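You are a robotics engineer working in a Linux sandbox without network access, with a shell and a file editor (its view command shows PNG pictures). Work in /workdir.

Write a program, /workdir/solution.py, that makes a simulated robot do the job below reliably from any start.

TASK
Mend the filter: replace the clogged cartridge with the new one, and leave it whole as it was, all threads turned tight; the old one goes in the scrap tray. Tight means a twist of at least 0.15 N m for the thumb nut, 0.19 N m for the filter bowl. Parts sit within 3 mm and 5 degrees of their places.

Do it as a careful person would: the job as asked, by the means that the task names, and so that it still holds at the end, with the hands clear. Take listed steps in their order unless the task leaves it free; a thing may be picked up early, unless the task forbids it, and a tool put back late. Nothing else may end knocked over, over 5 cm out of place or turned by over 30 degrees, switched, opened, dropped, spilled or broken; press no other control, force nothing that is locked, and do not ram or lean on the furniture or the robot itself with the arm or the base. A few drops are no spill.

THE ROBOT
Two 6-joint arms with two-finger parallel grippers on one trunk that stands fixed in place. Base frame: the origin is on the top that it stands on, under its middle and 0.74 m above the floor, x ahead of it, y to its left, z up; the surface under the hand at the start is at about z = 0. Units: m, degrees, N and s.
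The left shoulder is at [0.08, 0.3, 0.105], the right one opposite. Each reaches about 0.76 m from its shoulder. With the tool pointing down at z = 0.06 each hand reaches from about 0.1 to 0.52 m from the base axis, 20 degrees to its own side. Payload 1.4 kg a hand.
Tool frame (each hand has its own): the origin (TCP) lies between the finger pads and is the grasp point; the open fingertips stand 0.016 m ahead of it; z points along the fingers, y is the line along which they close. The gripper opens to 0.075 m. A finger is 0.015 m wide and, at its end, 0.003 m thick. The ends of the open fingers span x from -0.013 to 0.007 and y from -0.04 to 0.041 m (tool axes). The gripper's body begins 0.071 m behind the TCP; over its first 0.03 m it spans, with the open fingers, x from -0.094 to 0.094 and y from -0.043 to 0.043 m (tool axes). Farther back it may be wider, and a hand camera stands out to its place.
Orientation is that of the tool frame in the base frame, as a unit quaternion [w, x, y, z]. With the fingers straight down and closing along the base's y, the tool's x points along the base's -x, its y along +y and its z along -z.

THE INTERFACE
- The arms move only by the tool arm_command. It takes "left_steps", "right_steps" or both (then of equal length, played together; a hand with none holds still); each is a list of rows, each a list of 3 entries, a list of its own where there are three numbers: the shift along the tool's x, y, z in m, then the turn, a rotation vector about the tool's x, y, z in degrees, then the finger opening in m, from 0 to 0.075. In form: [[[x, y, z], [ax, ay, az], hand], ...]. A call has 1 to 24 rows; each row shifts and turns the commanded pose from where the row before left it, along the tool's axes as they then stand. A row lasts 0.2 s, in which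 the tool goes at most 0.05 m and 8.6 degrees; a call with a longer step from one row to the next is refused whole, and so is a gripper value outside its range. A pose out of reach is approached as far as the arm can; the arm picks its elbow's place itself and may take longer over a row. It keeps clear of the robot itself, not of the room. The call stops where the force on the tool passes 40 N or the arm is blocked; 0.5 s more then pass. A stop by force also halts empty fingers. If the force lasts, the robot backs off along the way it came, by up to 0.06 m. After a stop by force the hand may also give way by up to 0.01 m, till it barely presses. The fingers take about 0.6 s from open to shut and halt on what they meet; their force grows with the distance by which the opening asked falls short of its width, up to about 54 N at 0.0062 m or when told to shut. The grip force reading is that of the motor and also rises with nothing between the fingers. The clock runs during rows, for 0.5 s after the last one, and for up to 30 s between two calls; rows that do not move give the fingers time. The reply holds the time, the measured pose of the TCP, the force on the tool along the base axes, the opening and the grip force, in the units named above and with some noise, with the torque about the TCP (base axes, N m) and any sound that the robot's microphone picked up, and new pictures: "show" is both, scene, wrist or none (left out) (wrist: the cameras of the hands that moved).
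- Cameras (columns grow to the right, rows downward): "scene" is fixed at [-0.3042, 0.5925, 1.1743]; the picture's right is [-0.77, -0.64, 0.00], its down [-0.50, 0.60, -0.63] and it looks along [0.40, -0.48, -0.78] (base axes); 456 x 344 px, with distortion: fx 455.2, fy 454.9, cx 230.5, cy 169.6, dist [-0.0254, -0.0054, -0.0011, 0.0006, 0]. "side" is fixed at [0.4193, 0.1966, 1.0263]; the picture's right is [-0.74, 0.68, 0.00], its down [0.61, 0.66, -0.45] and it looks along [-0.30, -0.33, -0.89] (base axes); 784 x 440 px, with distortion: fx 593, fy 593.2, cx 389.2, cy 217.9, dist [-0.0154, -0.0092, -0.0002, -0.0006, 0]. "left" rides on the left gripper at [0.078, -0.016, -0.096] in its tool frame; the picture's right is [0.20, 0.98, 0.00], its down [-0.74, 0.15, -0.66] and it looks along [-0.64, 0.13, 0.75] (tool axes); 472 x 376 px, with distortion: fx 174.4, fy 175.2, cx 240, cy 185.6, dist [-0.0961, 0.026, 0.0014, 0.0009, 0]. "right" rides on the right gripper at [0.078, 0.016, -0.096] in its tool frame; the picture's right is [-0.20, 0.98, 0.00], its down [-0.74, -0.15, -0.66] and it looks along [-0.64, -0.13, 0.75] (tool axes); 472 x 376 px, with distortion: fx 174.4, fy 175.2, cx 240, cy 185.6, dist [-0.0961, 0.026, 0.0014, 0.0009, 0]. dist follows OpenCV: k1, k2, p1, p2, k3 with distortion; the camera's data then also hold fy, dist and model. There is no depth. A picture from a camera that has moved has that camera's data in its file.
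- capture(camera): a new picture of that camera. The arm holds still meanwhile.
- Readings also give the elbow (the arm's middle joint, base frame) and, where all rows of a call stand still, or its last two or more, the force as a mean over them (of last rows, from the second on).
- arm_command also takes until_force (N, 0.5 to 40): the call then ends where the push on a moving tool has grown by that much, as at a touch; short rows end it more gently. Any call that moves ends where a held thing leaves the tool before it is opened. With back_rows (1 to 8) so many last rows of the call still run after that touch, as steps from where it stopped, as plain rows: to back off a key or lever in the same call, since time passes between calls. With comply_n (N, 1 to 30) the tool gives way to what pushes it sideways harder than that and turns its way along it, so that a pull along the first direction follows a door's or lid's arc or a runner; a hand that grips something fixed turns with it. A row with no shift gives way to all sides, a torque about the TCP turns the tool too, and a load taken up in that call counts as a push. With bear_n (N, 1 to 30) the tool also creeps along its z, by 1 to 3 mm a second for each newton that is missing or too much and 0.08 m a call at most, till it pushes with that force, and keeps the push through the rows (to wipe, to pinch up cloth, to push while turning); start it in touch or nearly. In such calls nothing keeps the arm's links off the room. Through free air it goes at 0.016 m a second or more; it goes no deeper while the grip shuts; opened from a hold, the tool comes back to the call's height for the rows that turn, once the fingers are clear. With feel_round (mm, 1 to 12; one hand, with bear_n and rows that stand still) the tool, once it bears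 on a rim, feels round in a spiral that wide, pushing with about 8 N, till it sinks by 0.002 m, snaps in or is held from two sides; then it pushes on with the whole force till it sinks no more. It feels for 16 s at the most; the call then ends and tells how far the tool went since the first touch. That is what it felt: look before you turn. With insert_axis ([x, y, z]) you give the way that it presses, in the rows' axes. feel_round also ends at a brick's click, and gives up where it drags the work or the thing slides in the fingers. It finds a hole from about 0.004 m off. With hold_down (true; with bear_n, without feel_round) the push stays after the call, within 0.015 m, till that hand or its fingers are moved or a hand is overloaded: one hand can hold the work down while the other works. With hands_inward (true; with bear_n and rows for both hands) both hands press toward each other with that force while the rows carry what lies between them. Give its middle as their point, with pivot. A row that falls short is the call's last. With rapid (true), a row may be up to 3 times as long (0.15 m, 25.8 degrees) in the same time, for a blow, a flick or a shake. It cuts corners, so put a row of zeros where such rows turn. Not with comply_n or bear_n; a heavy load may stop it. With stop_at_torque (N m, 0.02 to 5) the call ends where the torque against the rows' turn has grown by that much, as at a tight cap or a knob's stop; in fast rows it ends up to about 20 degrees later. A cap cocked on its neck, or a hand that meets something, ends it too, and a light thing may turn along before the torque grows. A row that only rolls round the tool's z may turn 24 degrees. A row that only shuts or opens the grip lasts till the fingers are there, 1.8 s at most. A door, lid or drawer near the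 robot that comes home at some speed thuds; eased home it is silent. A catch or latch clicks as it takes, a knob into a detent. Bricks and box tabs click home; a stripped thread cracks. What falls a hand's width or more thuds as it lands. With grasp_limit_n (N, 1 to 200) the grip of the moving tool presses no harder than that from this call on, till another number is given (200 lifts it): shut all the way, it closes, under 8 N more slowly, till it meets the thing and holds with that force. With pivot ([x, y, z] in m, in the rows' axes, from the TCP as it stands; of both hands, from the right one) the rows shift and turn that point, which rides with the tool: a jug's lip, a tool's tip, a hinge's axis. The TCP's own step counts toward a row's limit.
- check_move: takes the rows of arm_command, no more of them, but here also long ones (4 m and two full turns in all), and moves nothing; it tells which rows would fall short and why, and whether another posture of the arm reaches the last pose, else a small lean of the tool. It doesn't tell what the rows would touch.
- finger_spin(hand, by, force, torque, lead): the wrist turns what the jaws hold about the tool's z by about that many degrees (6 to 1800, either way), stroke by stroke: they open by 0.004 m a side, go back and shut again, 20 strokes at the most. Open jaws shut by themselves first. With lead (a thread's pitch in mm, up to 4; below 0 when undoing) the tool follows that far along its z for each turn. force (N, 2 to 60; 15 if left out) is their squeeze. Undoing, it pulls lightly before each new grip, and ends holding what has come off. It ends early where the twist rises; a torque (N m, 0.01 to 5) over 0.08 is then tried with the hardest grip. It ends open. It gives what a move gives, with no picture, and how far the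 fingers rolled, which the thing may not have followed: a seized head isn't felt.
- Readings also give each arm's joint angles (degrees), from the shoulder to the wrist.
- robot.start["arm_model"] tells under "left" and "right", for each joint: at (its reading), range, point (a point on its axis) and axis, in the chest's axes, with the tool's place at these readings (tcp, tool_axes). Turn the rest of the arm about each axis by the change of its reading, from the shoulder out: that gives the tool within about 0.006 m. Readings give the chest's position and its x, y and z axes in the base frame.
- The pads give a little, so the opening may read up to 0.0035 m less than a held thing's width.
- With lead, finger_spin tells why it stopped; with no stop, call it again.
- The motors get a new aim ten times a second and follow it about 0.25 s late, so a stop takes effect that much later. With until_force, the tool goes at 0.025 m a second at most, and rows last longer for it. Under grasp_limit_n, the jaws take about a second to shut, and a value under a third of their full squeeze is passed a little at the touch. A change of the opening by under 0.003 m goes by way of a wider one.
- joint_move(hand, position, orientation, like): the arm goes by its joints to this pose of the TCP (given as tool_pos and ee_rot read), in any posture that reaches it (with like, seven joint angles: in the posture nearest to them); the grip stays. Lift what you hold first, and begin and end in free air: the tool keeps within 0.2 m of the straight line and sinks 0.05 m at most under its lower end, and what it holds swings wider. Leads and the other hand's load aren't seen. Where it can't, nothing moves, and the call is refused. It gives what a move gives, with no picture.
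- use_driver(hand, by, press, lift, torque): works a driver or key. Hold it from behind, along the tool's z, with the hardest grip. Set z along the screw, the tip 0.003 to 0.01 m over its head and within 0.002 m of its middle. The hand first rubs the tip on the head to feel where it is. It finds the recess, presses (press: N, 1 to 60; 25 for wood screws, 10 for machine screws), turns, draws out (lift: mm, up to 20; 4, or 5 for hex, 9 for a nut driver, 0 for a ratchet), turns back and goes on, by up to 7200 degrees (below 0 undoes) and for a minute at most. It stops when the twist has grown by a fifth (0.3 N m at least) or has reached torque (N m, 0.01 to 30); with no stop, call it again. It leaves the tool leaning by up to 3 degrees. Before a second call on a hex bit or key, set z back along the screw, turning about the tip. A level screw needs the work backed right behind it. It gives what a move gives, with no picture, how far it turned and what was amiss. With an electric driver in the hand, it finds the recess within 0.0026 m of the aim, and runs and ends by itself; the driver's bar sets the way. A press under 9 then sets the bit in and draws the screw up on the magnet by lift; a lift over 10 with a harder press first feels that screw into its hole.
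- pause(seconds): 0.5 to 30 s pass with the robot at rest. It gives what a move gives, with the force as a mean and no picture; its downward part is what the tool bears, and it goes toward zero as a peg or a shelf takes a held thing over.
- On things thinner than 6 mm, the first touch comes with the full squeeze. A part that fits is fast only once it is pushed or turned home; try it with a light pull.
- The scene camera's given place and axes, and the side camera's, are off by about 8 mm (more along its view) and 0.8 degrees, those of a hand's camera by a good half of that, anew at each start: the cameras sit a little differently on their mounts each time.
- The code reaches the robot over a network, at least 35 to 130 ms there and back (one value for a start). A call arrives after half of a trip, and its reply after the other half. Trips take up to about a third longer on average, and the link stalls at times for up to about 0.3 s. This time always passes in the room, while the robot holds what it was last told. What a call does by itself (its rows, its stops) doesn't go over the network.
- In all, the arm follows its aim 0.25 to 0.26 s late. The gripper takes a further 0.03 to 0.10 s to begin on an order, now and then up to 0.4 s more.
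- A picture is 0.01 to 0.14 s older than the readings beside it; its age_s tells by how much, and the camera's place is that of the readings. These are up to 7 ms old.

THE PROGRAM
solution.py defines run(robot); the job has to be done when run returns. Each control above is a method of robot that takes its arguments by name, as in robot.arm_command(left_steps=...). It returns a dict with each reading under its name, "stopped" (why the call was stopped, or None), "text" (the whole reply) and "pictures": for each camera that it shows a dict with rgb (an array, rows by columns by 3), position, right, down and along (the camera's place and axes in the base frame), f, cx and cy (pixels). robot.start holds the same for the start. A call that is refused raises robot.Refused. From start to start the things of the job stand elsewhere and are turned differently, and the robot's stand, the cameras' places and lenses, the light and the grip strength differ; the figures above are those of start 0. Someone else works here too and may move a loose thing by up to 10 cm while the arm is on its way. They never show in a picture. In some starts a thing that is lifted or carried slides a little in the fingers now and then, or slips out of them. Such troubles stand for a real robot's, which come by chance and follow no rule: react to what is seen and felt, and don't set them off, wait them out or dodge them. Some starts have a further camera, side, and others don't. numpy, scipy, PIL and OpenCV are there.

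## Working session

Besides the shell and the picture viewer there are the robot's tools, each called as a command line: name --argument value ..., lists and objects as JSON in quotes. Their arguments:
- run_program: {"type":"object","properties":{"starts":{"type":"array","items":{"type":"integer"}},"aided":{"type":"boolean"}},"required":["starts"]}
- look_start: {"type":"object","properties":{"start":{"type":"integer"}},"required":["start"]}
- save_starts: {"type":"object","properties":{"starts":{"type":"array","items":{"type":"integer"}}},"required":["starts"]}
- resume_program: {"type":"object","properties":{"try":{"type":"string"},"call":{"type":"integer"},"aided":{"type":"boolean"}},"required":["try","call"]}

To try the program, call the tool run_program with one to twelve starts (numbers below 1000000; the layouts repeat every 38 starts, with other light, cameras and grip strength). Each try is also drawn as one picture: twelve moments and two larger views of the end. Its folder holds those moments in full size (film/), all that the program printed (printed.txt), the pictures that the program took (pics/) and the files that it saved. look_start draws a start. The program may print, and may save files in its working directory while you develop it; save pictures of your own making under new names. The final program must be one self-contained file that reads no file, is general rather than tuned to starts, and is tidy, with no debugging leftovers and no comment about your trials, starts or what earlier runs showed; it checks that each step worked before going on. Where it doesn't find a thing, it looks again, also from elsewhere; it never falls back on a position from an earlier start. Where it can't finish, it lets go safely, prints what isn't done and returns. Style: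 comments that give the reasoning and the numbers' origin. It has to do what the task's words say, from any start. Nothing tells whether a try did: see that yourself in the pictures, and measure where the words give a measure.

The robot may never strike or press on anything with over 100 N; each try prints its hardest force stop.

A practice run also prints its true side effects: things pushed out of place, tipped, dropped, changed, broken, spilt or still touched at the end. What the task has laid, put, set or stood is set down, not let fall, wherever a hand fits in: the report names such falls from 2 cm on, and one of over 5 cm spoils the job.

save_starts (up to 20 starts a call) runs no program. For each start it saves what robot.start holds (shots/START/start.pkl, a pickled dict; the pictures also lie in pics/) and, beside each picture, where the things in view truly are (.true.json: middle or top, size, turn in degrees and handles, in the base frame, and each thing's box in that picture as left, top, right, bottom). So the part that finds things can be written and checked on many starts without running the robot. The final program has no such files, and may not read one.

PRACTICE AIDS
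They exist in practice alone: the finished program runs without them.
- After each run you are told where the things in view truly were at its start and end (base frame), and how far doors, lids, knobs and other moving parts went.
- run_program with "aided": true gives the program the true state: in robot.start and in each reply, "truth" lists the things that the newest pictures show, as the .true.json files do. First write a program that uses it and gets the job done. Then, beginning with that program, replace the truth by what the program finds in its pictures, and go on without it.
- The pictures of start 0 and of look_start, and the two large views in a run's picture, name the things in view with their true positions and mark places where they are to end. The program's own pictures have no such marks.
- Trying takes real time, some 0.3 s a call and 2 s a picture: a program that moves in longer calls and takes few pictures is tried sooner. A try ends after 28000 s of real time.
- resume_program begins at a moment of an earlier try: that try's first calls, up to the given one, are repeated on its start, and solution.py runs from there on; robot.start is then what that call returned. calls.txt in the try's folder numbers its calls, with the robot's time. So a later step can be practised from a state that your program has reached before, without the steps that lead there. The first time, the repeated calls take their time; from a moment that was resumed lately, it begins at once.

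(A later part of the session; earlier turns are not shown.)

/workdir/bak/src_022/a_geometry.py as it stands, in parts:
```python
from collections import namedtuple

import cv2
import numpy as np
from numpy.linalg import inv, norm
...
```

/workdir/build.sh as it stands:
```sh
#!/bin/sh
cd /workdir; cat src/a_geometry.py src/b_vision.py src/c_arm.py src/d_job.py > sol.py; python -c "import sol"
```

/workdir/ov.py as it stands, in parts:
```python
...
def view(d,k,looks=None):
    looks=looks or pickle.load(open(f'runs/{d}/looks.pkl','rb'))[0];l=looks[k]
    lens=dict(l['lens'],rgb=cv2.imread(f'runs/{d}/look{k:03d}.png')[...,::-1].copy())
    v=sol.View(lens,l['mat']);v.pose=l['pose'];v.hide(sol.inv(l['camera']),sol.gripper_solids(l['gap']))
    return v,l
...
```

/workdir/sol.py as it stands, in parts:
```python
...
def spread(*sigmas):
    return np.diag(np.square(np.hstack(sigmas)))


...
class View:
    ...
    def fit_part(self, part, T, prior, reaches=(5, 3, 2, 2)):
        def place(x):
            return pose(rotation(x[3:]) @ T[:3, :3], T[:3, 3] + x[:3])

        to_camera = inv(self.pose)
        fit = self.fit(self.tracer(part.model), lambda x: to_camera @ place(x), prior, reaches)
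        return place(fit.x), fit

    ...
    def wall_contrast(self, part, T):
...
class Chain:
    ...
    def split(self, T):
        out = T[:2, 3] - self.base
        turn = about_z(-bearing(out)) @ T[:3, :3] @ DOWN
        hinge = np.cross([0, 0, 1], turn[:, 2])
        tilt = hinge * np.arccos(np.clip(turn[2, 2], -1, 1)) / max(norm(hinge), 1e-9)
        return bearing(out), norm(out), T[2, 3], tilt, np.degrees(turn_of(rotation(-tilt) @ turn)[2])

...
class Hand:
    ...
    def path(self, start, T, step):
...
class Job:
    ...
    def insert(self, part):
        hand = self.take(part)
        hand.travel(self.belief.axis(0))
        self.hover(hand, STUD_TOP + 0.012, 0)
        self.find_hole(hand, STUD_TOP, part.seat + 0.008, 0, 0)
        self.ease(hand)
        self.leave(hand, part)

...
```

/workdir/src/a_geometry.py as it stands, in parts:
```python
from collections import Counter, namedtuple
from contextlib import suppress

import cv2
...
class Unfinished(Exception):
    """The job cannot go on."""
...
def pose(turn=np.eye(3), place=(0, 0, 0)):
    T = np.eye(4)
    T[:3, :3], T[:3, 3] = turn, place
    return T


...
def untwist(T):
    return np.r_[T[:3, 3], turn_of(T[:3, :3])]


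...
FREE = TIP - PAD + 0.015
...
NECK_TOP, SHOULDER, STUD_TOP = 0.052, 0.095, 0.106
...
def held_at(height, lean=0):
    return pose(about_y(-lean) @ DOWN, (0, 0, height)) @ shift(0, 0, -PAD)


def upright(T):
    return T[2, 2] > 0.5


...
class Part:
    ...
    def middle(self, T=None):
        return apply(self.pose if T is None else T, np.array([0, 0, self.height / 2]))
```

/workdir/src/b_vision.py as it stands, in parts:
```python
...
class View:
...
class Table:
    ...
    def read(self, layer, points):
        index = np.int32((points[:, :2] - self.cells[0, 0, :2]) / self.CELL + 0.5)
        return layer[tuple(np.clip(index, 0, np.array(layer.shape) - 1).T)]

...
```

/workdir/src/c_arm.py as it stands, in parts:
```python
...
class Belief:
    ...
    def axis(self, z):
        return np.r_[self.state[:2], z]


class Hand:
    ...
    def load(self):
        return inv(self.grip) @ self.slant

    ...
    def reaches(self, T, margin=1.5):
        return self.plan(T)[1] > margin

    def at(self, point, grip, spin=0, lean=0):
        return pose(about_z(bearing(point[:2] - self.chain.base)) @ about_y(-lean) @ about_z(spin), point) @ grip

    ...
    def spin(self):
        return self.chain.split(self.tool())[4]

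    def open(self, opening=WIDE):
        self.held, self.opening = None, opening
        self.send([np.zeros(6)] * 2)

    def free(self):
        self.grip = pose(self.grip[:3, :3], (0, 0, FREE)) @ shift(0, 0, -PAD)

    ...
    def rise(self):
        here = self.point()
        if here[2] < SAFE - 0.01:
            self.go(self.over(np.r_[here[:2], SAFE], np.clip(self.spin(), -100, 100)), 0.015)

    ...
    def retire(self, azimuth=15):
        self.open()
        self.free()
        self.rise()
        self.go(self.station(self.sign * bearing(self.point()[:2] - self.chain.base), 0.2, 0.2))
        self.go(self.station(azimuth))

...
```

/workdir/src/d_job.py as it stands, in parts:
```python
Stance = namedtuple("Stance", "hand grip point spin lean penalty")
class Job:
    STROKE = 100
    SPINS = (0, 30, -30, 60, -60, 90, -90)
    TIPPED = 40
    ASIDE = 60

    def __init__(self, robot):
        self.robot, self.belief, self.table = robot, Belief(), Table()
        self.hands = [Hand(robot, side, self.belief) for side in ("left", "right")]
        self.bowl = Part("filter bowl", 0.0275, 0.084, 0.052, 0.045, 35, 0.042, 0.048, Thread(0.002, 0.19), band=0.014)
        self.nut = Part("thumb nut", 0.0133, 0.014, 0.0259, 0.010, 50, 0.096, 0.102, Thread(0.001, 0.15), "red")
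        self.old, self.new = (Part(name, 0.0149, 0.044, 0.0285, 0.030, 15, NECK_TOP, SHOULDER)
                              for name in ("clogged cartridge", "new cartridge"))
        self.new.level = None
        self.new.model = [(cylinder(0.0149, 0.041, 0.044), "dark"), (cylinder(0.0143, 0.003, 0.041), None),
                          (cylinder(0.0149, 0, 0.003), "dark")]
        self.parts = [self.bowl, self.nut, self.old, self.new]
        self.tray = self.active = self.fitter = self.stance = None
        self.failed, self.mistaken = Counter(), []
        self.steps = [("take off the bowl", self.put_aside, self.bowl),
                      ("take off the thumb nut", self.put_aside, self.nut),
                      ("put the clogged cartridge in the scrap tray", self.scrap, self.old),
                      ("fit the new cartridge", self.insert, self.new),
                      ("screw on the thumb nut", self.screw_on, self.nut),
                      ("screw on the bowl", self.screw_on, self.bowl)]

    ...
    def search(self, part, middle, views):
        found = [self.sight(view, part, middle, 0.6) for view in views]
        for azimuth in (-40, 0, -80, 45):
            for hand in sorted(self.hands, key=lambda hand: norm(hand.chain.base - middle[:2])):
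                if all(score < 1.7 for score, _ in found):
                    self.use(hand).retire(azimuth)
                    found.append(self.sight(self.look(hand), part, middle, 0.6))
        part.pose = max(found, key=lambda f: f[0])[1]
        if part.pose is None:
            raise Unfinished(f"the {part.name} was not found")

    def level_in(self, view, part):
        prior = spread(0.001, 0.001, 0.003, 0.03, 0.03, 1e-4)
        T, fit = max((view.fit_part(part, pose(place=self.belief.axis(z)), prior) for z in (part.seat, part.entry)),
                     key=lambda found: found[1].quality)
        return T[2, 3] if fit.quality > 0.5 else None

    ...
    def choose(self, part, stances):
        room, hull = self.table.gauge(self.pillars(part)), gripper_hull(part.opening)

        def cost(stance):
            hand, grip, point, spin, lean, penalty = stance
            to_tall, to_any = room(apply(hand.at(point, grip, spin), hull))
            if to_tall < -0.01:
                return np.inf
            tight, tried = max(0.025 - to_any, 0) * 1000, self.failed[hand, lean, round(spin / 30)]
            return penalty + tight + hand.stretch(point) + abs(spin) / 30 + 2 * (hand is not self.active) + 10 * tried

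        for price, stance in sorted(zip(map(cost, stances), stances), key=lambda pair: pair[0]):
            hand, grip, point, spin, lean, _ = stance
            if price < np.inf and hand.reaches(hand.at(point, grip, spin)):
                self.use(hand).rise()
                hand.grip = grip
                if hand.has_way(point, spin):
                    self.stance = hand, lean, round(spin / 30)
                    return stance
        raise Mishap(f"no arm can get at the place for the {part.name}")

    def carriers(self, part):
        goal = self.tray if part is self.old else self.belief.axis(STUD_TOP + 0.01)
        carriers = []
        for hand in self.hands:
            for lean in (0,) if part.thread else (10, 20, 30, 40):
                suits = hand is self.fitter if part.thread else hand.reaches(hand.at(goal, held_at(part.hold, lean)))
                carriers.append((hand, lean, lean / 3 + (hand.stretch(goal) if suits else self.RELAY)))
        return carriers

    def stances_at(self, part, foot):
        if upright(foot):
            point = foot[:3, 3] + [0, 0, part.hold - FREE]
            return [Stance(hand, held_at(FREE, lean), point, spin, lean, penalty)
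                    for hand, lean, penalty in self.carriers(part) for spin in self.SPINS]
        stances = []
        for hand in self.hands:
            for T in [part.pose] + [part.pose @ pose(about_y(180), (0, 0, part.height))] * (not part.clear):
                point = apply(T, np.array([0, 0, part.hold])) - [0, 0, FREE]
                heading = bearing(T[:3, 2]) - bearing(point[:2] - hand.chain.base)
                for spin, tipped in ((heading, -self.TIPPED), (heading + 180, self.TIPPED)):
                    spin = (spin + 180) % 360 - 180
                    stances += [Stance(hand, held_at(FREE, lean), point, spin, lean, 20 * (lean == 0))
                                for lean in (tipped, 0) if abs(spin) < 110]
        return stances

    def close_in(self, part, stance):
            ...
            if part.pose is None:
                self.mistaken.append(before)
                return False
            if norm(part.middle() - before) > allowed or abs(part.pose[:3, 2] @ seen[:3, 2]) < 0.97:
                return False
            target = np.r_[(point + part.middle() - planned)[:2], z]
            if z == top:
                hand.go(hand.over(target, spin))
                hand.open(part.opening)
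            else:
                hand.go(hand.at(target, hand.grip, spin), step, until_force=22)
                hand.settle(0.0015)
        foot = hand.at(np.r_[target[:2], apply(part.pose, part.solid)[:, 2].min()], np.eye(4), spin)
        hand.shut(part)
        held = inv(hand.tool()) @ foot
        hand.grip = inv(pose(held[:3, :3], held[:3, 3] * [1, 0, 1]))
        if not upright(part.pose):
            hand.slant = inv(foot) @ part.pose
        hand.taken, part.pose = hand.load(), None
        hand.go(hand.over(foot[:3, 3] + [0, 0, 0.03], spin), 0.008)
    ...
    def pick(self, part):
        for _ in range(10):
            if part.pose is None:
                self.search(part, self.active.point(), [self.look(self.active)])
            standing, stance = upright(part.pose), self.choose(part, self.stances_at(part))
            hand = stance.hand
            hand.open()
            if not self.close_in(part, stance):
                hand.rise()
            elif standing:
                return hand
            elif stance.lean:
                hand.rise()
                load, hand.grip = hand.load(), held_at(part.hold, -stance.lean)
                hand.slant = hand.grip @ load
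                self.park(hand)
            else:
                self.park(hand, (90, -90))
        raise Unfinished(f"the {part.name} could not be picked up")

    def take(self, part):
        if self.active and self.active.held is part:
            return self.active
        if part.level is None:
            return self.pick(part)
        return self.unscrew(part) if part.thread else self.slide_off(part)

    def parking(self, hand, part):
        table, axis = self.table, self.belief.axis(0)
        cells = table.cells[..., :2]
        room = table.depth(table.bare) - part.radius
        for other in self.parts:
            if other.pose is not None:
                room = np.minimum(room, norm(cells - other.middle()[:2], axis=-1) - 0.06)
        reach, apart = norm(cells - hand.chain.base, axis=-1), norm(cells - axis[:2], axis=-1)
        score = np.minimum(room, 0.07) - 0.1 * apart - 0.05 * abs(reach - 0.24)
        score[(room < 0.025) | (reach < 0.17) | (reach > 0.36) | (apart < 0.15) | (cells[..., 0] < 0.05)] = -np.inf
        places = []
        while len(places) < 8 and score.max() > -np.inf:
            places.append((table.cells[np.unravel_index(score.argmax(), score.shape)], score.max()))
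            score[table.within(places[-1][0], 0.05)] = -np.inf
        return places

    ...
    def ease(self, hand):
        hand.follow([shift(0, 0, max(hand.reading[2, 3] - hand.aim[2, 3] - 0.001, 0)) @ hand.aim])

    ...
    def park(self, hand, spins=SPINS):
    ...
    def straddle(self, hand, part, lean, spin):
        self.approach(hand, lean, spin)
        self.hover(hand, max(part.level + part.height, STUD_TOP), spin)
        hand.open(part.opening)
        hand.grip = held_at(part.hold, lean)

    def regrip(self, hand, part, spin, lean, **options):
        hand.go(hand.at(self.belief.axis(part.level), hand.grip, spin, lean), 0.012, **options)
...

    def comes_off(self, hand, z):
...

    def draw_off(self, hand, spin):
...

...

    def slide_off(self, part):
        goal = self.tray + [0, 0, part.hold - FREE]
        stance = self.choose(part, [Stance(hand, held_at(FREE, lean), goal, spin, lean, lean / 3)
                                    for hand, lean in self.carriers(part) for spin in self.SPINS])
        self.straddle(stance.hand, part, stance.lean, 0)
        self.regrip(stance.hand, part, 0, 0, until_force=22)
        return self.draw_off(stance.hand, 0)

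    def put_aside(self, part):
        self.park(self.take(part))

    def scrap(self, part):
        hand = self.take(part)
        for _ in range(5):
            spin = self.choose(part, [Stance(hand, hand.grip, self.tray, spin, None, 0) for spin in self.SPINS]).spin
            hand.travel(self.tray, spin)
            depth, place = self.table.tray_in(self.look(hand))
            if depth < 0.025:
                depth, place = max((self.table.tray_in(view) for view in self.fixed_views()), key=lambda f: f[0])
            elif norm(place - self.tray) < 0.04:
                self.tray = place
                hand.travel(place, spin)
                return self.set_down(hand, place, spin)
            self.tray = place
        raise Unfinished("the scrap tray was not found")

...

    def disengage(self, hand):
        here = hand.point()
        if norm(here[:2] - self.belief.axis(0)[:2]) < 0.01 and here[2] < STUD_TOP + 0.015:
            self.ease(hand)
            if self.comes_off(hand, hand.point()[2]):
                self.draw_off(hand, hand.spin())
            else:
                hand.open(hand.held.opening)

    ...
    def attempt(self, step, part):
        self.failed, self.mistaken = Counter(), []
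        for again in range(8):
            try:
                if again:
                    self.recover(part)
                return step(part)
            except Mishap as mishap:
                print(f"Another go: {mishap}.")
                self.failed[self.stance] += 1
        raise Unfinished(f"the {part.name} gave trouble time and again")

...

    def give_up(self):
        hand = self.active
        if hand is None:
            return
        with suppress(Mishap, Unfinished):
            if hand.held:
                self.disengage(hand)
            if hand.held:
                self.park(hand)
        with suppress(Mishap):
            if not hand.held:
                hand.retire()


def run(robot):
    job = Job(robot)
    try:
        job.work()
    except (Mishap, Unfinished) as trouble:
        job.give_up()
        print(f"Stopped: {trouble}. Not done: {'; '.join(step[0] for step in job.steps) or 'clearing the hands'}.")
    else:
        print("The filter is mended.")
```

```bash
cd /workdir && python - <<'E'
p='src/d_job.py';s=open(p).read()
def rep(a,b):
    global s
    assert s.count(a)==1,(s.count(a),a);s=s.replace(a,b)
def between(a,b,new):
    global s
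    i=s.index(a);j=s.index(b,i);s=s[:i]+new+s[j:]
rep("    ASIDE = 60\n","    ASIDE = 60\n    RELAY = 50\n")
between("    def carriers(self, part):","        stances = []\n        for hand in self.hands:\n            for T in [part.pose]","""    def goal(self, part):
        return self.tray if part is self.old else self.belief.axis(STUD_TOP + 0.01)

    def upright_stances(self, part, foot, other_end):
        point, stances = foot + [0, 0, part.hold - FREE], []
        for hand, lean in product(self.hands, (0, 10, 20, 30, 40)):
            if part.thread:
                suits = hand is self.fitter and lean == 0
            else:
                suits = lean > 0 and hand.reaches(hand.at(other_end, held_at(part.hold, lean)))
            penalty = lean / 3 + (hand.stretch(other_end) if suits else self.RELAY)
            stances += [Stance(hand, held_at(FREE, lean), point, spin, lean, penalty) for spin in self.SPINS]
        return stances

    def lying_stances(self, part):
""")
rep("""            tight, tried = max(0.025 - to_any, 0) * 1000, self.failed[hand, lean, round(spin / 30)]
            return penalty + tight + hand.stretch(point) + abs(spin) / 30 + 2 * (hand is not self.active) + 10 * tried
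""","""            tight = max(0.025 - to_any, 0) * 1000
            tried = sum(4 * (old.hand is hand) * (1 + (old.lean == lean) + (abs(old.spin - spin) < 15))
                        for old in self.failed)
            return penalty + tight + tried + hand.stretch(point) + abs(spin) / 30 + 2 * (hand is not self.active)
""")
rep("self.stance = hand, lean, round(spin / 30)","self.stance = stance")
s=s.replace("self.failed, self.mistaken = Counter(), []","self.failed, self.mistaken = [], []")
rep("self.failed[self.stance] += 1","self.failed += [self.stance] * (self.stance is not None)")
rep("""            if part.pose is None:
                self.mistaken.append(before)
                return False
""","""            if part.pose is None:
                self.failed.append(stance)
                self.mistaken += [before] * (z == top)
                return False
""")
between("            standing, stance = upright(part.pose)","        raise Unfinished(f\"the {part.name} could not be picked up\")","""            standing = upright(part.pose)
            stance = self.choose(part, self.upright_stances(part, part.pose[:3, 3], self.goal(part)) if standing
                                 else self.lying_stances(part))
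            hand = stance.hand
            hand.open()
            if not self.close_in(part, stance):
                hand.rise()
            elif standing and stance.penalty < self.RELAY:
                return hand
            elif standing:
                self.park(hand)
            elif stance.lean:
                hand.rise()
                load, hand.grip = hand.load(), held_at(part.hold, -stance.lean)
                hand.slant = hand.grip @ load
                self.park(hand)
            else:
                self.park(hand, (90, -90))
""")
rep("""        if self.active and self.active.held is part:
            return self.active
""","")
rep("""        score = np.minimum(room, 0.07) - 0.1 * apart - 0.05 * abs(reach - 0.24)
""","""        taker = self.fitter if part.thread else min(self.hands, key=lambda hand: hand.stretch(self.goal(part)))
        score = np.minimum(room, 0.07) - 0.1 * apart - 0.05 * abs(reach - 0.24) - 0.005 * taker.stretch(cells)
""")
between("    def slide_off(self, part):","    def scrap(self, part):","""    def slide_off(self, part):
        seat = self.belief.axis(part.seat)
        direct = [stance for stance in self.upright_stances(part, self.tray, self.belief.axis(STUD_TOP + 0.01))
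                  if stance.penalty < self.RELAY]
        relayed = [stance._replace(penalty=stance.penalty + self.RELAY)
                   for stance in self.upright_stances(part, seat, seat) if stance.spin == 0]
        stance = self.choose(part, direct + relayed)
        self.straddle(stance.hand, part, stance.lean, 0)
        self.regrip(stance.hand, part, 0, 0, until_force=22)
        self.draw_off(stance.hand, 0)
        if stance.penalty < self.RELAY:
            return stance.hand
        self.park(stance.hand)
        return self.pick(part)

    def put_aside(self, part):
        if part.pose is None or norm((part.middle() - self.belief.axis(0))[:2]) < 0.14:
            self.park(self.take(part))

""")
between("    def disengage(self, hand):","        hand.open(part.opening)\n        hand.free()\n        hand.rise()\n        views","""    def put_away(self, hand):
        here = hand.point()
        if norm(here[:2] - self.belief.axis(0)[:2]) < 0.01 and here[2] < STUD_TOP + 0.015:
            self.ease(hand)
            if not self.comes_off(hand, hand.point()[2]):
                return False
            self.draw_off(hand, hand.spin())
        self.park(hand)
        return True

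    def recover(self, part):
        hand = self.active
        here = hand.point()
        if hand.held and self.put_away(hand):
            return
""")
between("    def give_up(self):","\n\ndef run(robot):","""    def give_up(self):
        for hand in self.hands:
            with suppress(Mishap, Unfinished):
                if hand.held:
                    self.put_away(hand)
            with suppress(Mishap):
                hand.retire()
""")
open(p,'w').write(s)
p='src/a_geometry.py';s=open(p).read()
rep("from collections import Counter, namedtuple\nfrom contextlib import suppress\n","from collections import namedtuple\nfrom contextlib import suppress\nfrom itertools import product\n")
open(p,'w').write(s)
p='src/c_arm.py';s=open(p).read()
rep("    def at(self, point, grip, spin=0, lean=0):","""    def stretch(self, point):
        return 100 * np.maximum(norm(point[..., :2] - self.chain.base, axis=-1) - 0.33, 0)

    def at(self, point, grip, spin=0, lean=0):""")
open(p,'w').write(s)
E
./build.sh; (OUT=b2.pkl MAP=m2 timeout 500 python t2.py '027_start1[3-9]' 2 ca > b.txt 2>&1 &) ; timeout 500 python t2.py '027_start2*,027_start[389]*,025_*' 2 ca; sleep 5; cat b.txt; grep -ah LEVEL runs/027*/trace.txt | awk '{print $2,$3,$4,$5,$6}' | sort | awk 'NR%3==0'
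```

```text
cartridge {'FALSE': 10, 'ok': 36, 'none': 58}
cartridge err [1.2  2.52 3.72]
cartridge up -score err [-2.1  -1.98 -1.87]
s per sight 1.5815193011210515
start17 8 cartridge turn vis q1.45 lying [  58 -184   14] d 0.35
start19 44 cartridge turn  q1.89 lying [ -34 -191   15] d 0.52
cartridge {'none': 51, 'ok': 28, 'FALSE': 2, 'turn': 2}
cartridge err [1.52 2.77 3.44]
cartridge up -score err [-2.08 -1.88 -1.8 ]
s per sight 1.6862496324332363
filter bowl 42.0 ['1.00', '1.00']
filter bowl 42.2 ['1.00', '1.00']
filter bowl 42.5 ['1.00', '1.00']
new cartridge 50.7 ['0.72', '0.42']
new cartridge 51.1 ['0.88', '0.49']
new cartridge 51.3 ['0.85', '0.36']
new cartridge None ['0.18', '0.09']
new cartridge None ['0.21', '0.06']
new cartridge None ['0.30', '0.13']
thumb nut 94.3 ['1.00', '1.00']
thumb nut 95.2 ['0.98', '0.98']
thumb nut 95.7 ['0.96', '0.98']
```

```bash
cd /workdir && cat > t6.py <<'E'
"""level_in qualities on recorded looks over the filter, part present or absent"""
import sys,pickle,numpy as np,glob,collections
sys.path.insert(0,'.');import sol,ov,util
from sol import *
cv2.setNumThreads(1)
np.set_printoptions(suppress=True,precision=2,linewidth=200)
class R: start=util.load(0)
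J=Job(R);N={'filter bowl':J.bowl,'thumb nut':J.nut,'cartridge':J.new,'clogged cartridge':J.old}
res=collections.defaultdict(list);prior = spread(0.001, 0.001, 0.003, 0.03, 0.03, 1e-4)
for d in sorted(sum((glob.glob('runs/'+g) for g in sys.argv[1].split(',')),[])):
    looks=pickle.load(open(d+'/looks.pkl','rb'))[0];known={}
    for k,l in enumerate(looks[:60]):
        for t in l['truth']: known[t['name']]=t
        if l['held'] or 'hover' not in l['stack'] or not l['fixed']: continue
        v=ov.view(d[5:],k,looks)[0];J.belief.state=l['state']
        on={n for n,t in known.items() if n in N and norm((np.array(t['centre'])-l['F0'])[:2])<.005 and t['centre'][2]<.125}
        for n,part in N.items():
            above={'filter bowl':set(),'thumb nut':{'filter bowl'}}.get(n,{'filter bowl','thumb nut'}|({'cartridge','clogged cartridge'}-{n}))
            if on&above: continue
            T,f=max((v.fit_part(part,pose(place=J.belief.axis(z)),prior) for z in (part.seat,part.entry)),key=lambda f:f[1].quality)
            res[n,n in on].append((f.quality,(T[2,3]-part.seat)*1000,v.wall_contrast(part,T) if part.clear else 0))
for k,r in sorted(res.items()): r=np.array(r);print(k,len(r),'q',np.percentile(r[:,0],[0,10,50,90,100]),'dz',np.percentile(r[:,1],[0,50,100]),'wall',np.percentile(r[:,2],[0,50,100]))
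E
python t6.py '027_*,025_*'
```

```text
('cartridge', False) 4 q [0.12 0.13 0.22 0.29 0.29] dz [ 0.58 21.37 44.78] wall [0. 0. 0.]
('cartridge', True) 13 q [0.95 0.97 1.   1.   1.  ] dz [-1.26 -0.7   0.03] wall [0. 0. 0.]
('clogged cartridge', False) 4 q [0.04 0.08 0.19 0.24 0.26] dz [-2.21 -1.56  0.08] wall [0. 0. 0.]
('clogged cartridge', True) 34 q [0.89 0.93 0.98 1.   1.  ] dz [-1.65 -0.67  0.05] wall [0. 0. 0.]
('filter bowl', False) 101 q [0.18 0.34 0.49 0.59 0.69] dz [-3.89  8.75 10.76] wall [1.34 3.15 7.08]
('filter bowl', True) 52 q [0.96 1.   1.   1.   1.  ] dz [-0.67 -0.02  4.36] wall [ 3.59  5.53 13.45]
('thumb nut', False) 51 q [0.   0.01 0.02 0.07 0.07] dz [-1.76 -0.   10.08] wall [0. 0. 0.]
('thumb nut', True) 50 q [0.93 0.96 1.   1.   1.  ] dz [-2.56 -1.32  0.79] wall [0. 0. 0.]
```

```bash
cd /workdir && sed -i 's/return T\[2, 3\] if fit.quality > 0.5 else None/return T[2, 3] if fit.quality > 0.78 else None/' src/d_job.py && ./build.sh && python -m pyflakes sol.py 2>&1 | head
```

```text
python3.13: No module named pyflakes
```

run_program --starts '[19,22,23,24,26,27,28,29,30,31,32,33]' --aided true

```text
start 19: the program ran to its end; ended at 477 s after 349 calls; force stops 0; side effects: none; picture: runs/028_start19/film.png
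truly, at the start (base frame, m): cartridge middle [0.187, -0.184, 0.022], turned 116.0 degrees; thumb nut middle [0.22, 0.0, 0.103], turned -90.0 degrees; filter bowl middle [0.22, 0.0, 0.084], turned -90.0 degrees; clogged cartridge middle [0.22, 0.0, 0.074], turned -90.0 degrees; scrap top [0.305, 0.201, 0.004], turned -63.0 degrees; scrap tray middle [0.305, 0.201, 0.018], turned -63.0 degrees; dust mask middle [0.6, 0.5, 0.032], turned -70.0 degrees; leaflet middle [0.566, 0.011, 0.133], turned -79.0 degrees
truly, at the end (base frame, m): cartridge middle [0.22, 0.001, 0.074], turned 77.0 degrees; thumb nut middle [0.024, -0.093, 0.007], turned -159.0 degrees; filter bowl middle [0.313, -0.149, 0.042], turned -94.0 degrees; clogged cartridge middle [0.3, 0.209, 0.026], turned -48.0 degrees; scrap top [0.305, 0.201, 0.004], turned -63.0 degrees; scrap tray middle [0.305, 0.201, 0.018], turned -63.0 degrees; dust mask middle [0.6, 0.5, 0.032], turned -70.0 degrees
EXC TypeError("can't multiply sequence by non-int of type 'numpy.bool'") wrap>work>attempt>screw_on>take>pick>close_in
cpu 21 clock 477 looks 25

start 22: the program ran to its end; ended at 839 s after 570 calls; force stops 0; side effects: none; picture: runs/028_start22/film.png
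truly, at the start (base frame, m): cartridge middle [0.298, -0.382, 0.022], turned 23.0 degrees; thumb nut middle [0.27, -0.1, 0.103], turned -90.0 degrees; filter bowl middle [0.27, -0.1, 0.084], turned -90.0 degrees; clogged cartridge middle [0.27, -0.1, 0.074], turned -90.0 degrees; scrap top [0.212, 0.182, 0.004], turned -69.0 degrees; leaflet middle [0.495, -0.236, 0.133], turned -96.0 degrees; scrap tray middle [0.212, 0.182, 0.018], turned -69.0 degrees; dust mask middle [0.65, 0.4, 0.032], turned -70.0 degrees
truly, at the end (base frame, m): cartridge middle [0.27, -0.1, 0.074], turned 93.0 degrees; thumb nut middle [0.27, -0.1, 0.103], turned -74.0 degrees; filter bowl middle [0.27, -0.1, 0.084], turned 33.0 degrees; clogged cartridge middle [0.217, 0.184, 0.026], turned -34.0 degrees; scrap top [0.213, 0.182, 0.004], turned -69.0 degrees; leaflet middle [0.495, -0.236, 0.133], turned -96.0 degrees; scrap tray middle [0.213, 0.182, 0.018], turned -69.0 degrees
cpu 33 clock 839 looks 41

start 23: the program ran to its end; ended at 802 s after 484 calls; force stops 0; side effects: none; picture: runs/028_start23/film.png
truly, at the start (base frame, m): cartridge middle [0.242, -0.241, 0.022], turned 34.0 degrees; thumb nut middle [0.27, 0.0, 0.103], turned -90.0 degrees; filter bowl middle [0.27, 0.0, 0.084], turned -90.0 degrees; clogged cartridge middle [0.27, 0.0, 0.074], turned -90.0 degrees; scrap top [0.249, 0.254, 0.004], turned -97.0 degrees; scrap tray middle [0.249, 0.254, 0.018], turned -97.0 degrees; leaflet middle [0.599, 0.12, 0.133], turned -92.0 degrees; dust mask middle [0.65, 0.5, 0.032], turned -70.0 degrees
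truly, at the end (base frame, m): cartridge middle [0.27, -0.001, 0.074], turned 11.0 degrees; thumb nut middle [0.27, 0.0, 0.103], turned -70.0 degrees; filter bowl middle [0.131, -0.08, 0.042], turned -53.0 degrees; clogged cartridge middle [0.251, 0.253, 0.026], turned -48.0 degrees; scrap top [0.249, 0.254, 0.004], turned -97.0 degrees; scrap tray middle [0.249, 0.254, 0.018], turned -97.0 degrees; leaflet middle [0.599, 0.12, 0.133], turned -92.0 degrees
Another go: no arm can get at the place for the filter bowl. @758
EXC TypeError("can't multiply sequence by non-int of type 'numpy.bool'") wrap>work>attempt>screw_on>take>pick>close_in
cpu 37 clock 802 looks 34

start 24: the program ran to its end; ended at 813 s after 545 calls; force stops 0; side effects: none; picture: runs/028_start24/film.png
truly, at the start (base frame, m): cartridge middle [0.228, 0.047, 0.022], turned -106.0 degrees; thumb nut middle [0.332, 0.163, 0.103], turned -135.0 degrees; filter bowl middle [0.332, 0.163, 0.084], turned -135.0 degrees; clogged cartridge middle [0.332, 0.163, 0.074], turned -135.0 degrees; scrap top [0.426, 0.407, 0.004], turned -117.0 degrees; scrap tray middle [0.426, 0.407, 0.018], turned -117.0 degrees; leaflet middle [0.498, -0.022, 0.133], turned -139.0 degrees
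truly, at the end (base frame, m): cartridge middle [0.332, 0.162, 0.074], turned -75.0 degrees; thumb nut middle [0.332, 0.163, 0.103], turned -105.0 degrees; filter bowl middle [0.332, 0.163, 0.084], turned -11.0 degrees; clogged cartridge middle [0.424, 0.403, 0.026], turned -92.0 degrees; scrap top [0.426, 0.407, 0.004], turned -117.0 degrees; scrap tray middle [0.426, 0.407, 0.018], turned -117.0 degrees
cpu 29 clock 813 looks 37

start 26: the program ran to its end; ended at 848 s after 552 calls; force stops 0; side effects: none; picture: runs/028_start26/film.png
truly, at the start (base frame, m): cartridge middle [0.191, -0.086, 0.022], turned -91.0 degrees; thumb nut middle [0.27, 0.0, 0.103], turned -90.0 degrees; filter bowl middle [0.27, 0.0, 0.084], turned -90.0 degrees; clogged cartridge middle [0.27, 0.0, 0.074], turned -90.0 degrees; scrap top [0.256, 0.238, 0.004], turned -89.0 degrees; scrap tray middle [0.256, 0.238, 0.018], turned -89.0 degrees; leaflet middle [0.529, -0.061, 0.133], turned -77.0 degrees; dust mask middle [0.65, 0.5, 0.032], turned -70.0 degrees
truly, at the end (base frame, m): cartridge middle [0.269, 0.0, 0.074], turned -64.0 degrees; thumb nut middle [0.27, 0.0, 0.103], turned -135.0 degrees; filter bowl middle [0.27, 0.0, 0.084], turned 24.0 degrees; clogged cartridge middle [0.257, 0.228, 0.026], turned -55.0 degrees; scrap top [0.256, 0.238, 0.004], turned -89.0 degrees; scrap tray middle [0.256, 0.238, 0.018], turned -89.0 degrees
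cpu 30 clock 848 looks 36

start 27: the program ran to its end; ended at 781 s after 548 calls; force stops 0; side effects: none; picture: runs/028_start27/film.png
truly, at the start (base frame, m): cartridge middle [0.198, -0.207, 0.022], turned -77.0 degrees; thumb nut middle [0.22, -0.05, 0.103], turned -90.0 degrees; filter bowl middle [0.22, -0.05, 0.084], turned -90.0 degrees; clogged cartridge middle [0.22, -0.05, 0.074], turned -90.0 degrees; scrap top [0.218, 0.164, 0.004], turned -98.0 degrees; leaflet middle [0.411, -0.166, 0.133], turned -93.0 degrees; scrap tray middle [0.218, 0.164, 0.018], turned -98.0 degrees; dust mask middle [0.6, 0.45, 0.032], turned -70.0 degrees
truly, at the end (base frame, m): cartridge middle [0.221, -0.05, 0.074], turned -113.0 degrees; thumb nut middle [0.22, -0.05, 0.103], turned -63.0 degrees; filter bowl middle [0.22, -0.05, 0.084], turned 28.0 degrees; clogged cartridge middle [0.216, 0.183, 0.026], turned -61.0 degrees; scrap top [0.219, 0.164, 0.004], turned -98.0 degrees; leaflet middle [0.411, -0.166, 0.133], turned -93.0 degrees; scrap tray middle [0.219, 0.164, 0.018], turned -98.0 degrees
cpu 28 clock 781 looks 36

start 28: the program ran to its end; ended at 96 s after 61 calls; force stops 2, the hardest at 40 N; side effects: none; picture: runs/028_start28/film.png
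truly, at the start (base frame, m): cartridge middle [0.121, -0.134, 0.022], turned -98.0 degrees; thumb nut middle [0.27, 0.0, 0.103], turned -90.0 degrees; filter bowl middle [0.27, 0.0, 0.084], turned -90.0 degrees; clogged cartridge middle [0.27, 0.0, 0.074], turned -90.0 degrees; scrap top [0.307, 0.185, 0.004], turned -94.0 degrees; scrap tray middle [0.307, 0.185, 0.018], turned -94.0 degrees; leaflet middle [0.568, -0.078, 0.133], turned -105.0 degrees; dust mask middle [0.65, 0.5, 0.032], turned -70.0 degrees
truly, at the end (base frame, m): cartridge middle [0.121, -0.134, 0.022], turned -98.0 degrees; thumb nut middle [0.27, 0.0, 0.103], turned -90.0 degrees; filter bowl middle [0.27, 0.0, 0.085], turned 102.0 degrees; clogged cartridge middle [0.27, 0.0, 0.074], turned -90.0 degrees; scrap top [0.307, 0.185, 0.004], turned -94.0 degrees; scrap tray middle [0.307, 0.185, 0.018], turned -94.0 degrees; leaflet middle [0.568, -0.078, 0.133], turned -105.0 degrees
Another go: the left arm was held back. @75
Another go: stopped in row 4 (left hand): the force on the tool passed its limit at 40 N (the readings are fro @76
Another go: stopped in row 6 (left hand): the force on the tool passed its limit at 40 N (the readings are fro @79
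Another go: the left arm was held back. @81
Another go: the left arm was held back. @82
Another go: the left arm was held back. @82
Another go: the left arm was held back. @83
Another go: the left arm was held back. @84
EXC Unfinished('the filter bowl gave trouble time and again') wrap>work>attempt
cpu 12 clock 96 looks 5

start 29: the program ran to its end; ended at 795 s after 575 calls; force stops 0; side effects: none; picture: runs/028_start29/film.png
truly, at the start (base frame, m): cartridge middle [0.255, -0.241, 0.022], turned -88.0 degrees; thumb nut middle [0.27, -0.1, 0.103], turned -90.0 degrees; filter bowl middle [0.27, -0.1, 0.084], turned -90.0 degrees; clogged cartridge middle [0.27, -0.1, 0.074], turned -90.0 degrees; scrap top [0.229, 0.169, 0.004], turned -79.0 degrees; leaflet middle [0.483, -0.077, 0.133], turned -89.0 degrees; scrap tray middle [0.229, 0.169, 0.018], turned -79.0 degrees; dust mask middle [0.65, 0.4, 0.032], turned -70.0 degrees
truly, at the end (base frame, m): cartridge middle [0.27, -0.1, 0.074], turned -91.0 degrees; thumb nut middle [0.27, -0.1, 0.103], turned -55.0 degrees; filter bowl middle [0.27, -0.1, 0.084], turned 38.0 degrees; clogged cartridge middle [0.225, 0.181, 0.026], turned -63.0 degrees; scrap top [0.229, 0.169, 0.004], turned -79.0 degrees; scrap tray middle [0.229, 0.169, 0.018], turned -79.0 degrees; leaflet middle [0.483, -0.077, 0.133], turned -89.0 degrees
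cpu 32 clock 795 looks 36

start 30: the program ran to its end; ended at 830 s after 582 calls; force stops 0; side effects: none; picture: runs/028_start30/film.png
truly, at the start (base frame, m): cartridge middle [0.266, -0.191, 0.022], turned -174.0 degrees; thumb nut middle [0.27, 0.05, 0.103], turned -90.0 degrees; filter bowl middle [0.27, 0.05, 0.084], turned -90.0 degrees; clogged cartridge middle [0.27, 0.05, 0.074], turned -90.0 degrees; scrap top [0.254, 0.31, 0.004], turned -107.0 degrees; scrap tray middle [0.254, 0.31, 0.018], turned -107.0 degrees; leaflet middle [0.568, -0.034, 0.133], turned -107.0 degrees; dust mask middle [0.65, 0.55, 0.032], turned -70.0 degrees
truly, at the end (base frame, m): cartridge middle [0.27, 0.05, 0.074], turned -142.0 degrees; thumb nut middle [0.27, 0.05, 0.103], turned -72.0 degrees; filter bowl middle [0.27, 0.05, 0.084], turned 31.0 degrees; clogged cartridge middle [0.246, 0.289, 0.026], turned -43.0 degrees; scrap top [0.254, 0.31, 0.004], turned -107.0 degrees; scrap tray middle [0.254, 0.31, 0.018], turned -107.0 degrees
cpu 32 clock 830 looks 39

start 31: the program ran to its end; ended at 824 s after 569 calls; force stops 0; side effects: none; picture: runs/028_start31/film.png
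truly, at the start (base frame, m): cartridge middle [0.227, -0.102, 0.022], turned 174.0 degrees; thumb nut middle [0.17, 0.05, 0.103], turned -90.0 degrees; filter bowl middle [0.17, 0.05, 0.084], turned -90.0 degrees; clogged cartridge middle [0.17, 0.05, 0.074], turned -90.0 degrees; scrap top [0.25, 0.322, 0.004], turned -89.0 degrees; scrap tray middle [0.25, 0.322, 0.018], turned -89.0 degrees; dust mask middle [0.55, 0.55, 0.032], turned -70.0 degrees; leaflet middle [0.512, 0.005, 0.133], turned -82.0 degrees
truly, at the end (base frame, m): cartridge middle [0.17, 0.049, 0.074], turned -164.0 degrees; thumb nut middle [0.17, 0.05, 0.103], turned -92.0 degrees; filter bowl middle [0.17, 0.05, 0.084], turned 30.0 degrees; clogged cartridge middle [0.249, 0.314, 0.026], turned -18.0 degrees; scrap top [0.25, 0.322, 0.004], turned -89.0 degrees; scrap tray middle [0.25, 0.322, 0.018], turned -89.0 degrees; dust mask middle [0.55, 0.55, 0.032], turned -70.0 degrees
cpu 31 clock 824 looks 37

start 32: the program ran to its end; ended at 477 s after 339 calls; force stops 0; side effects: none; picture: runs/028_start32/film.png
truly, at the start (base frame, m): cartridge middle [0.262, -0.191, 0.022], turned 10.0 degrees; thumb nut middle [0.27, -0.05, 0.103], turned -90.0 degrees; filter bowl middle [0.27, -0.05, 0.084], turned -90.0 degrees; clogged cartridge middle [0.27, -0.05, 0.074], turned -90.0 degrees; scrap top [0.225, 0.132, 0.004], turned -89.0 degrees; scrap tray middle [0.225, 0.132, 0.018], turned -89.0 degrees; dust mask middle [0.65, 0.45, 0.032], turned -70.0 degrees; leaflet middle [0.613, -0.039, 0.133], turned -96.0 degrees
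truly, at the end (base frame, m): cartridge middle [0.27, -0.05, 0.074], turned -26.0 degrees; thumb nut middle [0.327, -0.191, 0.007], turned 178.0 degrees; filter bowl middle [0.117, -0.087, 0.042], turned -46.0 degrees; clogged cartridge middle [0.225, 0.148, 0.026], turned -74.0 degrees; scrap top [0.225, 0.132, 0.004], turned -89.0 degrees; scrap tray middle [0.225, 0.132, 0.018], turned -89.0 degrees
EXC TypeError("can't multiply sequence by non-int of type 'numpy.bool'") wrap>work>attempt>screw_on>take>pick>close_in
cpu 21 clock 477 looks 25

start 33: the program ran to its end; ended at 796 s after 540 calls; force stops 0; side effects: none; picture: runs/028_start33/film.png
truly, at the start (base frame, m): cartridge middle [0.14, -0.177, 0.022], turned 53.0 degrees; thumb nut middle [0.27, 0.0, 0.103], turned -90.0 degrees; filter bowl middle [0.27, 0.0, 0.084], turned -90.0 degrees; clogged cartridge middle [0.27, 0.0, 0.074], turned -90.0 degrees; scrap top [0.377, 0.23, 0.004], turned -69.0 degrees; scrap tray middle [0.377, 0.23, 0.018], turned -69.0 degrees; dust mask middle [0.65, 0.5, 0.032], turned -70.0 degrees; leaflet middle [0.593, 0.001, 0.133], turned -94.0 degrees
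truly, at the end (base frame, m): cartridge middle [0.271, 0.0, 0.074], turned -9.0 degrees; thumb nut middle [0.27, 0.0, 0.103], turned -100.0 degrees; filter bowl middle [0.27, 0.0, 0.084], turned 26.0 degrees; clogged cartridge middle [0.374, 0.23, 0.026], turned -48.0 degrees; scrap top [0.377, 0.23, 0.004], turned -69.0 degrees; scrap tray middle [0.377, 0.23, 0.018], turned -69.0 degrees
cpu 30 clock 796 looks 35
```

```bash
cd /workdir; for s in 19 32; do echo == $s; grep -a "LOOK\|SIGHT\|>>>\|CHOSE\|truth" runs/028_start$s/trace.txt | grep -a -A3 "CHOSE.*nut\|SIGHT thumb" | sed 's/truth.*\(nut [^y]*\).*/T \1/' | cut -c1-130|tail -9; done; echo == 23; grep -a "LOOK\|SIGHT\|>>>\|CHOSE\|WAY\|truth" runs/028_start23/trace.txt | sed -n '/CHOSE screw_on.*bowl/,$p' | sed 's/truth.*\(bowl [^y]*\).*/T \1/'| cut -c1-130 | head -24;  echo == 28; grep -a -B9 -A3 -m1 '>>>' runs/028_start28/trace.txt | cut -c1-190
```

```text
== 19
      T nut [-127.  -89.    0.] 
--
   CHOSE screw_on>take>pick thumb nut right room [26.6 26.6]
   LOOK 23 fixed fi:0.84/148 p [-128.8  -92.   139.3]  
      T nut [-127.  -89.    0.] 
   SIGHT thumb nut (array([-126.7,  -89.6,   -0.1]), 'up') ['0.77', '0.84', '0.48', '0.52', '0.45', '0.36']
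   LOOK 24 fixed fi:0.87/63 p [-128.5  -90.8   11.8]  
      T nut [-196.  -93.    0.] 
   SIGHT thumb nut False ['0.00']
== 32
      T nut [ 109. -185.    0.] 
--
   CHOSE screw_on>take>pick thumb nut right room [40.2 40.2]
   LOOK 23 fixed fi:0.89/236 p [ 109.  -185.7  137.9]  
      T nut [ 109. -185.    0.] 
   SIGHT thumb nut (array([ 108.7, -186.5,   -0.1]), 'up') ['1.00', '1.00', '0.47', '0.50', '0.35', '0.47']
   LOOK 24 fixed fi:0.97/198 p [ 106.6 -187.6   13.1]  
      T nut [  57. -141.    0.] 
   SIGHT thumb nut False ['0.00']
== 23
   CHOSE screw_on>take>pick filter bowl right room [49.5 41.9]
   LOOK 30 fixed fi:0.93/173 p [-139.9  -82.2  140.1]  
      T bowl [-139.  -80.    0.] 
   SIGHT filter bowl (array([-246.4,  -43.3,   28. ]), 'lying 120') ['1.00', '1.00', '0.48', '0.15', '0.45', '0.39', '0.12', '0.43
   WAY right [-268.6   -4.2    7.2] sp18 lean 0 False
   WAY left [-268.6   -4.2    7.2] sp41 lean 0 False
>>> Another go: no arm can get at the place for the filter bowl.
   LOOK 31 NOFIX fi:0.00/0 p [-120.7  457.1  188.5]  
      T bowl [-139.  -80.    0.] 
   LOOK 32 fixed fi:0.90/301 p [  0.1  -1.1 139.4]  
      T bowl [-139.  -80.    0.] 
   SIGHT filter bowl False ['0.00', '0.00', '0.00', '0.40', '0.01', '0.50', '0.05', '0.40', '0.12', '0.29', '0.25', '0.46', '0.07'
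   SIGHT filter bowl (array([-138.9,  -80.9,   -0. ]), 'up') ['0.00', '0.00', '0.00', '1.00', '0.50', '0.28', '0.47', '0.54', '0.3
   WAY right [-138.9  -80.9   24. ] sp30 lean 0 True
   CHOSE screw_on>take>pick filter bowl right room [44.1 37.6]
   LOOK 33 fixed fi:0.86/165 p [-139.6  -82.3  140.5]  
      T bowl [-139.  -80.    0.] 
   SIGHT filter bowl False ['1.00', '1.00', '0.40', '0.14', '0.33', '0.28', '0.19', '0.26', '0.22', '0.21', '0.26']
== 28
   LOOK 4 fixed fi:0.76/296 p [ -1.3   0.4 124.8]  
      truth new [-149. -134.    0.] y-98 t0.0 nut [ 0.  0. 96.] y-90 t0.0 bowl [ 0.  0. 42.] y-90 t0.0 old [ 0.  0. 52.] y-90 t0.0
59.1 l put_aside>take>unscrew>straddle>open n2 p [ -1.3   0.4 124.7] sp-100 lag [-0.1 -0.7  0. ] -0.1 F [0 0 0] tz -0.04 op 75.0 0  
62.2 l put_aside>take>unscrew>regrip>go n6 p [-1.   0.3 41.5] sp-100 lag [-1.2 -0.1 -0.5] 0.1 F [ 0 -3  1] tz 0.02 op 75.0 0  
64.0 l put_aside>take>unscrew>regrip>shut n2 p [ 4.  -9.3 41.3] sp-100 lag [ 3.  -7.8 -0.7] 0.1 F [0 0 0] tz -0.03 op 52.1 32  
71.2 l put_aside>take>unscrew>roll n26 p [ -1.6 -17.4  48. ] sp102 lag [ -1.8 -15.    5.5] 0.1 F [ 2 -5  3] tz -0.10 op 52.4 39  
72.5 l put_aside>take>unscrew>comes_off n3 p [ -2.3 -16.4  48.4] sp101 lag [ -2.3 -14.2  -6.2] 0.2 F [-3  0 -1] tz -0.01 op 52.4 39  
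73.5 l put_aside>take>unscrew>draw_off>go n2 p [ -3.1 -15.3  50.4] sp101 lag [ -2.4 -14.1 -18.3] 0.2 F [-2 -1 -7] tz -0.04 op 51.8 36  
74.8 l put_aside>take>unscrew>draw_off>go n3 p [ -3.8 -13.7  52.9] sp101 lag [0. 0. 0.] 0.0 F [ -3  -3 -13] tz 0.01 op 51.5 34  
>>> Another go: the left arm was held back.
76.5 l recover>put_away>park>choose>rise>go n7 p [ -1.9 -13.7  56.5] sp101 lag [0. 0. 0.] -0.0 F [-2  0 -1] tz 0.01 op 51.5 33 stopped in row 4 (left hand): the force on the tool passed its 
>>> Another go: stopped in row 4 (left hand): the force on the tool passed its limit at 40 N (the readings are from after the stop); the commanded pose is now the measured one.
78.7 l recover>put_away>park>choose>rise>go n6 p [  0.1 -11.2  70.6] sp100 lag [0. 0. 0.] 0.0 F [ 0 -1 -1] tz -0.00 op 51.5 33 stopped in row 6 (left hand): the force on the tool passed its 
```

```bash
cd /workdir && grep -a "LOOK\|^state" runs/028_start28/trace.txt | cut -c1-200; python - <<'E'
import pickle,numpy as np,sys
sys.path.insert(0,'.');import sol,glob
np.set_printoptions(suppress=True,precision=1,linewidth=200)
for d in sorted(glob.glob('runs/028_*')):
    L=pickle.load(open(d+'/looks.pkl','rb'))[0];o=d[9:]
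    for l in L[:2]:
        c=l['lens'];P=sol.View.__new__(sol.View);ax=np.array([c['right'],c['down'],c['along']]).T
        mount=sol.inv(l['reading'])@sol.pose(ax,c['position']);e=sol.untwist(sol.inv(mount)@l['camera'])
        o+=' %s %s'%(l['side'][0],np.r_[e[:3]*1000,np.degrees(e[3:])])
    print(o)
E
python ov.py 028_start28 2 3 4 0; python - <<'E'
import cv2
im=cv2.imread('/workdir/view/ov.png');cv2.imwrite('/workdir/view/ov.png',cv2.resize(im,None,fx=.7,fy=.7,interpolation=cv2.INTER_AREA))
E
```

```text
   LOOK 0 NOFIX fi:0.57/136 fi:0.58/136 fi:0.57/137 fi:0.58/136 fi:0.57/136 fi:0.24/135 p [-34.6 335.7 190. ]  
   LOOK 1 fixed fi:0.99/100 p [ -32.7 -352.8  189.7]  
   LOOK 2 fixed fi:0.20/284 fi:0.15/287 fi:0.17/286 fi:0.16/285 fi:0.14/283 fi:0.20/285 fi:0.25/321 fi:0.30/319 fi:0.22/304 fi:0.66/324 fi:0.24/294 fi:0.10/260 fi:0.10/276 fi:0.27/307 fi:0.06/302 fi:0
   LOOK 3 fixed fi:0.75/274 p [ -0.7   1.3 140. ]  
   LOOK 4 fixed fi:0.76/296 p [ -1.3   0.4 124.8]  
state [271.6  25.9] [90.3 -0.3 -1.1  0.   4.1 -2.4 -3.5] [-0.6  0.2  0.1 -1.2 -1.5 -0.6]
start19 l [ 2.6  0.5 -1.2 -0.1  0.1  0. ] r [-3.5  1.2 -9.  -0.1 -0.3 -0.2]
start22 l [-4.5 -1.7 -3.6  0.1 -0.2  0. ] r [-1.1 -6.8 -4.9  0.4  0.3  0.3]
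start23 l [-1.9 -1.8 -5.3  0.3 -0.1  0.3] r [-0.3  6.2  9.3 -0.2 -0.1 -0.3]
start24 l [ 2.  -1.4  2.3 -0.2  0.3  0.1] r [-0.2 -3.6  5.4  0.  -0.   0.1]
start26 l [ 1.1  1.9  4.5 -0.1  0.2  0.1] r [-1.  -3.6 -3.9 -0.   0.1  0.2]
start27 l [ 2.1  0.8  3.1 -0.2  0.4 -0. ] r [ 2.2 -1.1  1.6  0.   0.3  0.3]
start28 l [ 0.5  2.2 -8.2 -0.4  0.  -0.1] r [-6.   1.2 -8.4  0.2 -0.1  0.3]
start29 l [ 1.4  5.3 -3.6 -0.2  0.1 -0.1] r [ 3.7 -6.3  1.5  0.1  0.3 -0.1]
start30 l [-0.4  1.6  9.1 -0.1  0.   0.4] r [ 3.9 -5.   9.1 -0.   0.4 -0. ]
start31 l [-1.2 -5.7 -4.4  0.4  0.   0.1] r [ 1.2 -5.  -4.2  0.   0.1 -0. ]
start32 l [ 5.7 -2.8 -1.9  0.   0.4  0.1] r [ 1.   1.2  2.8 -0.   0.2  0.1]
start33 l [ 0.7 -3.2 -8.4  0.1  0.1 -0.1] r [-0.6 -5.3 -3.3  0.4  0.2  0.2]
```

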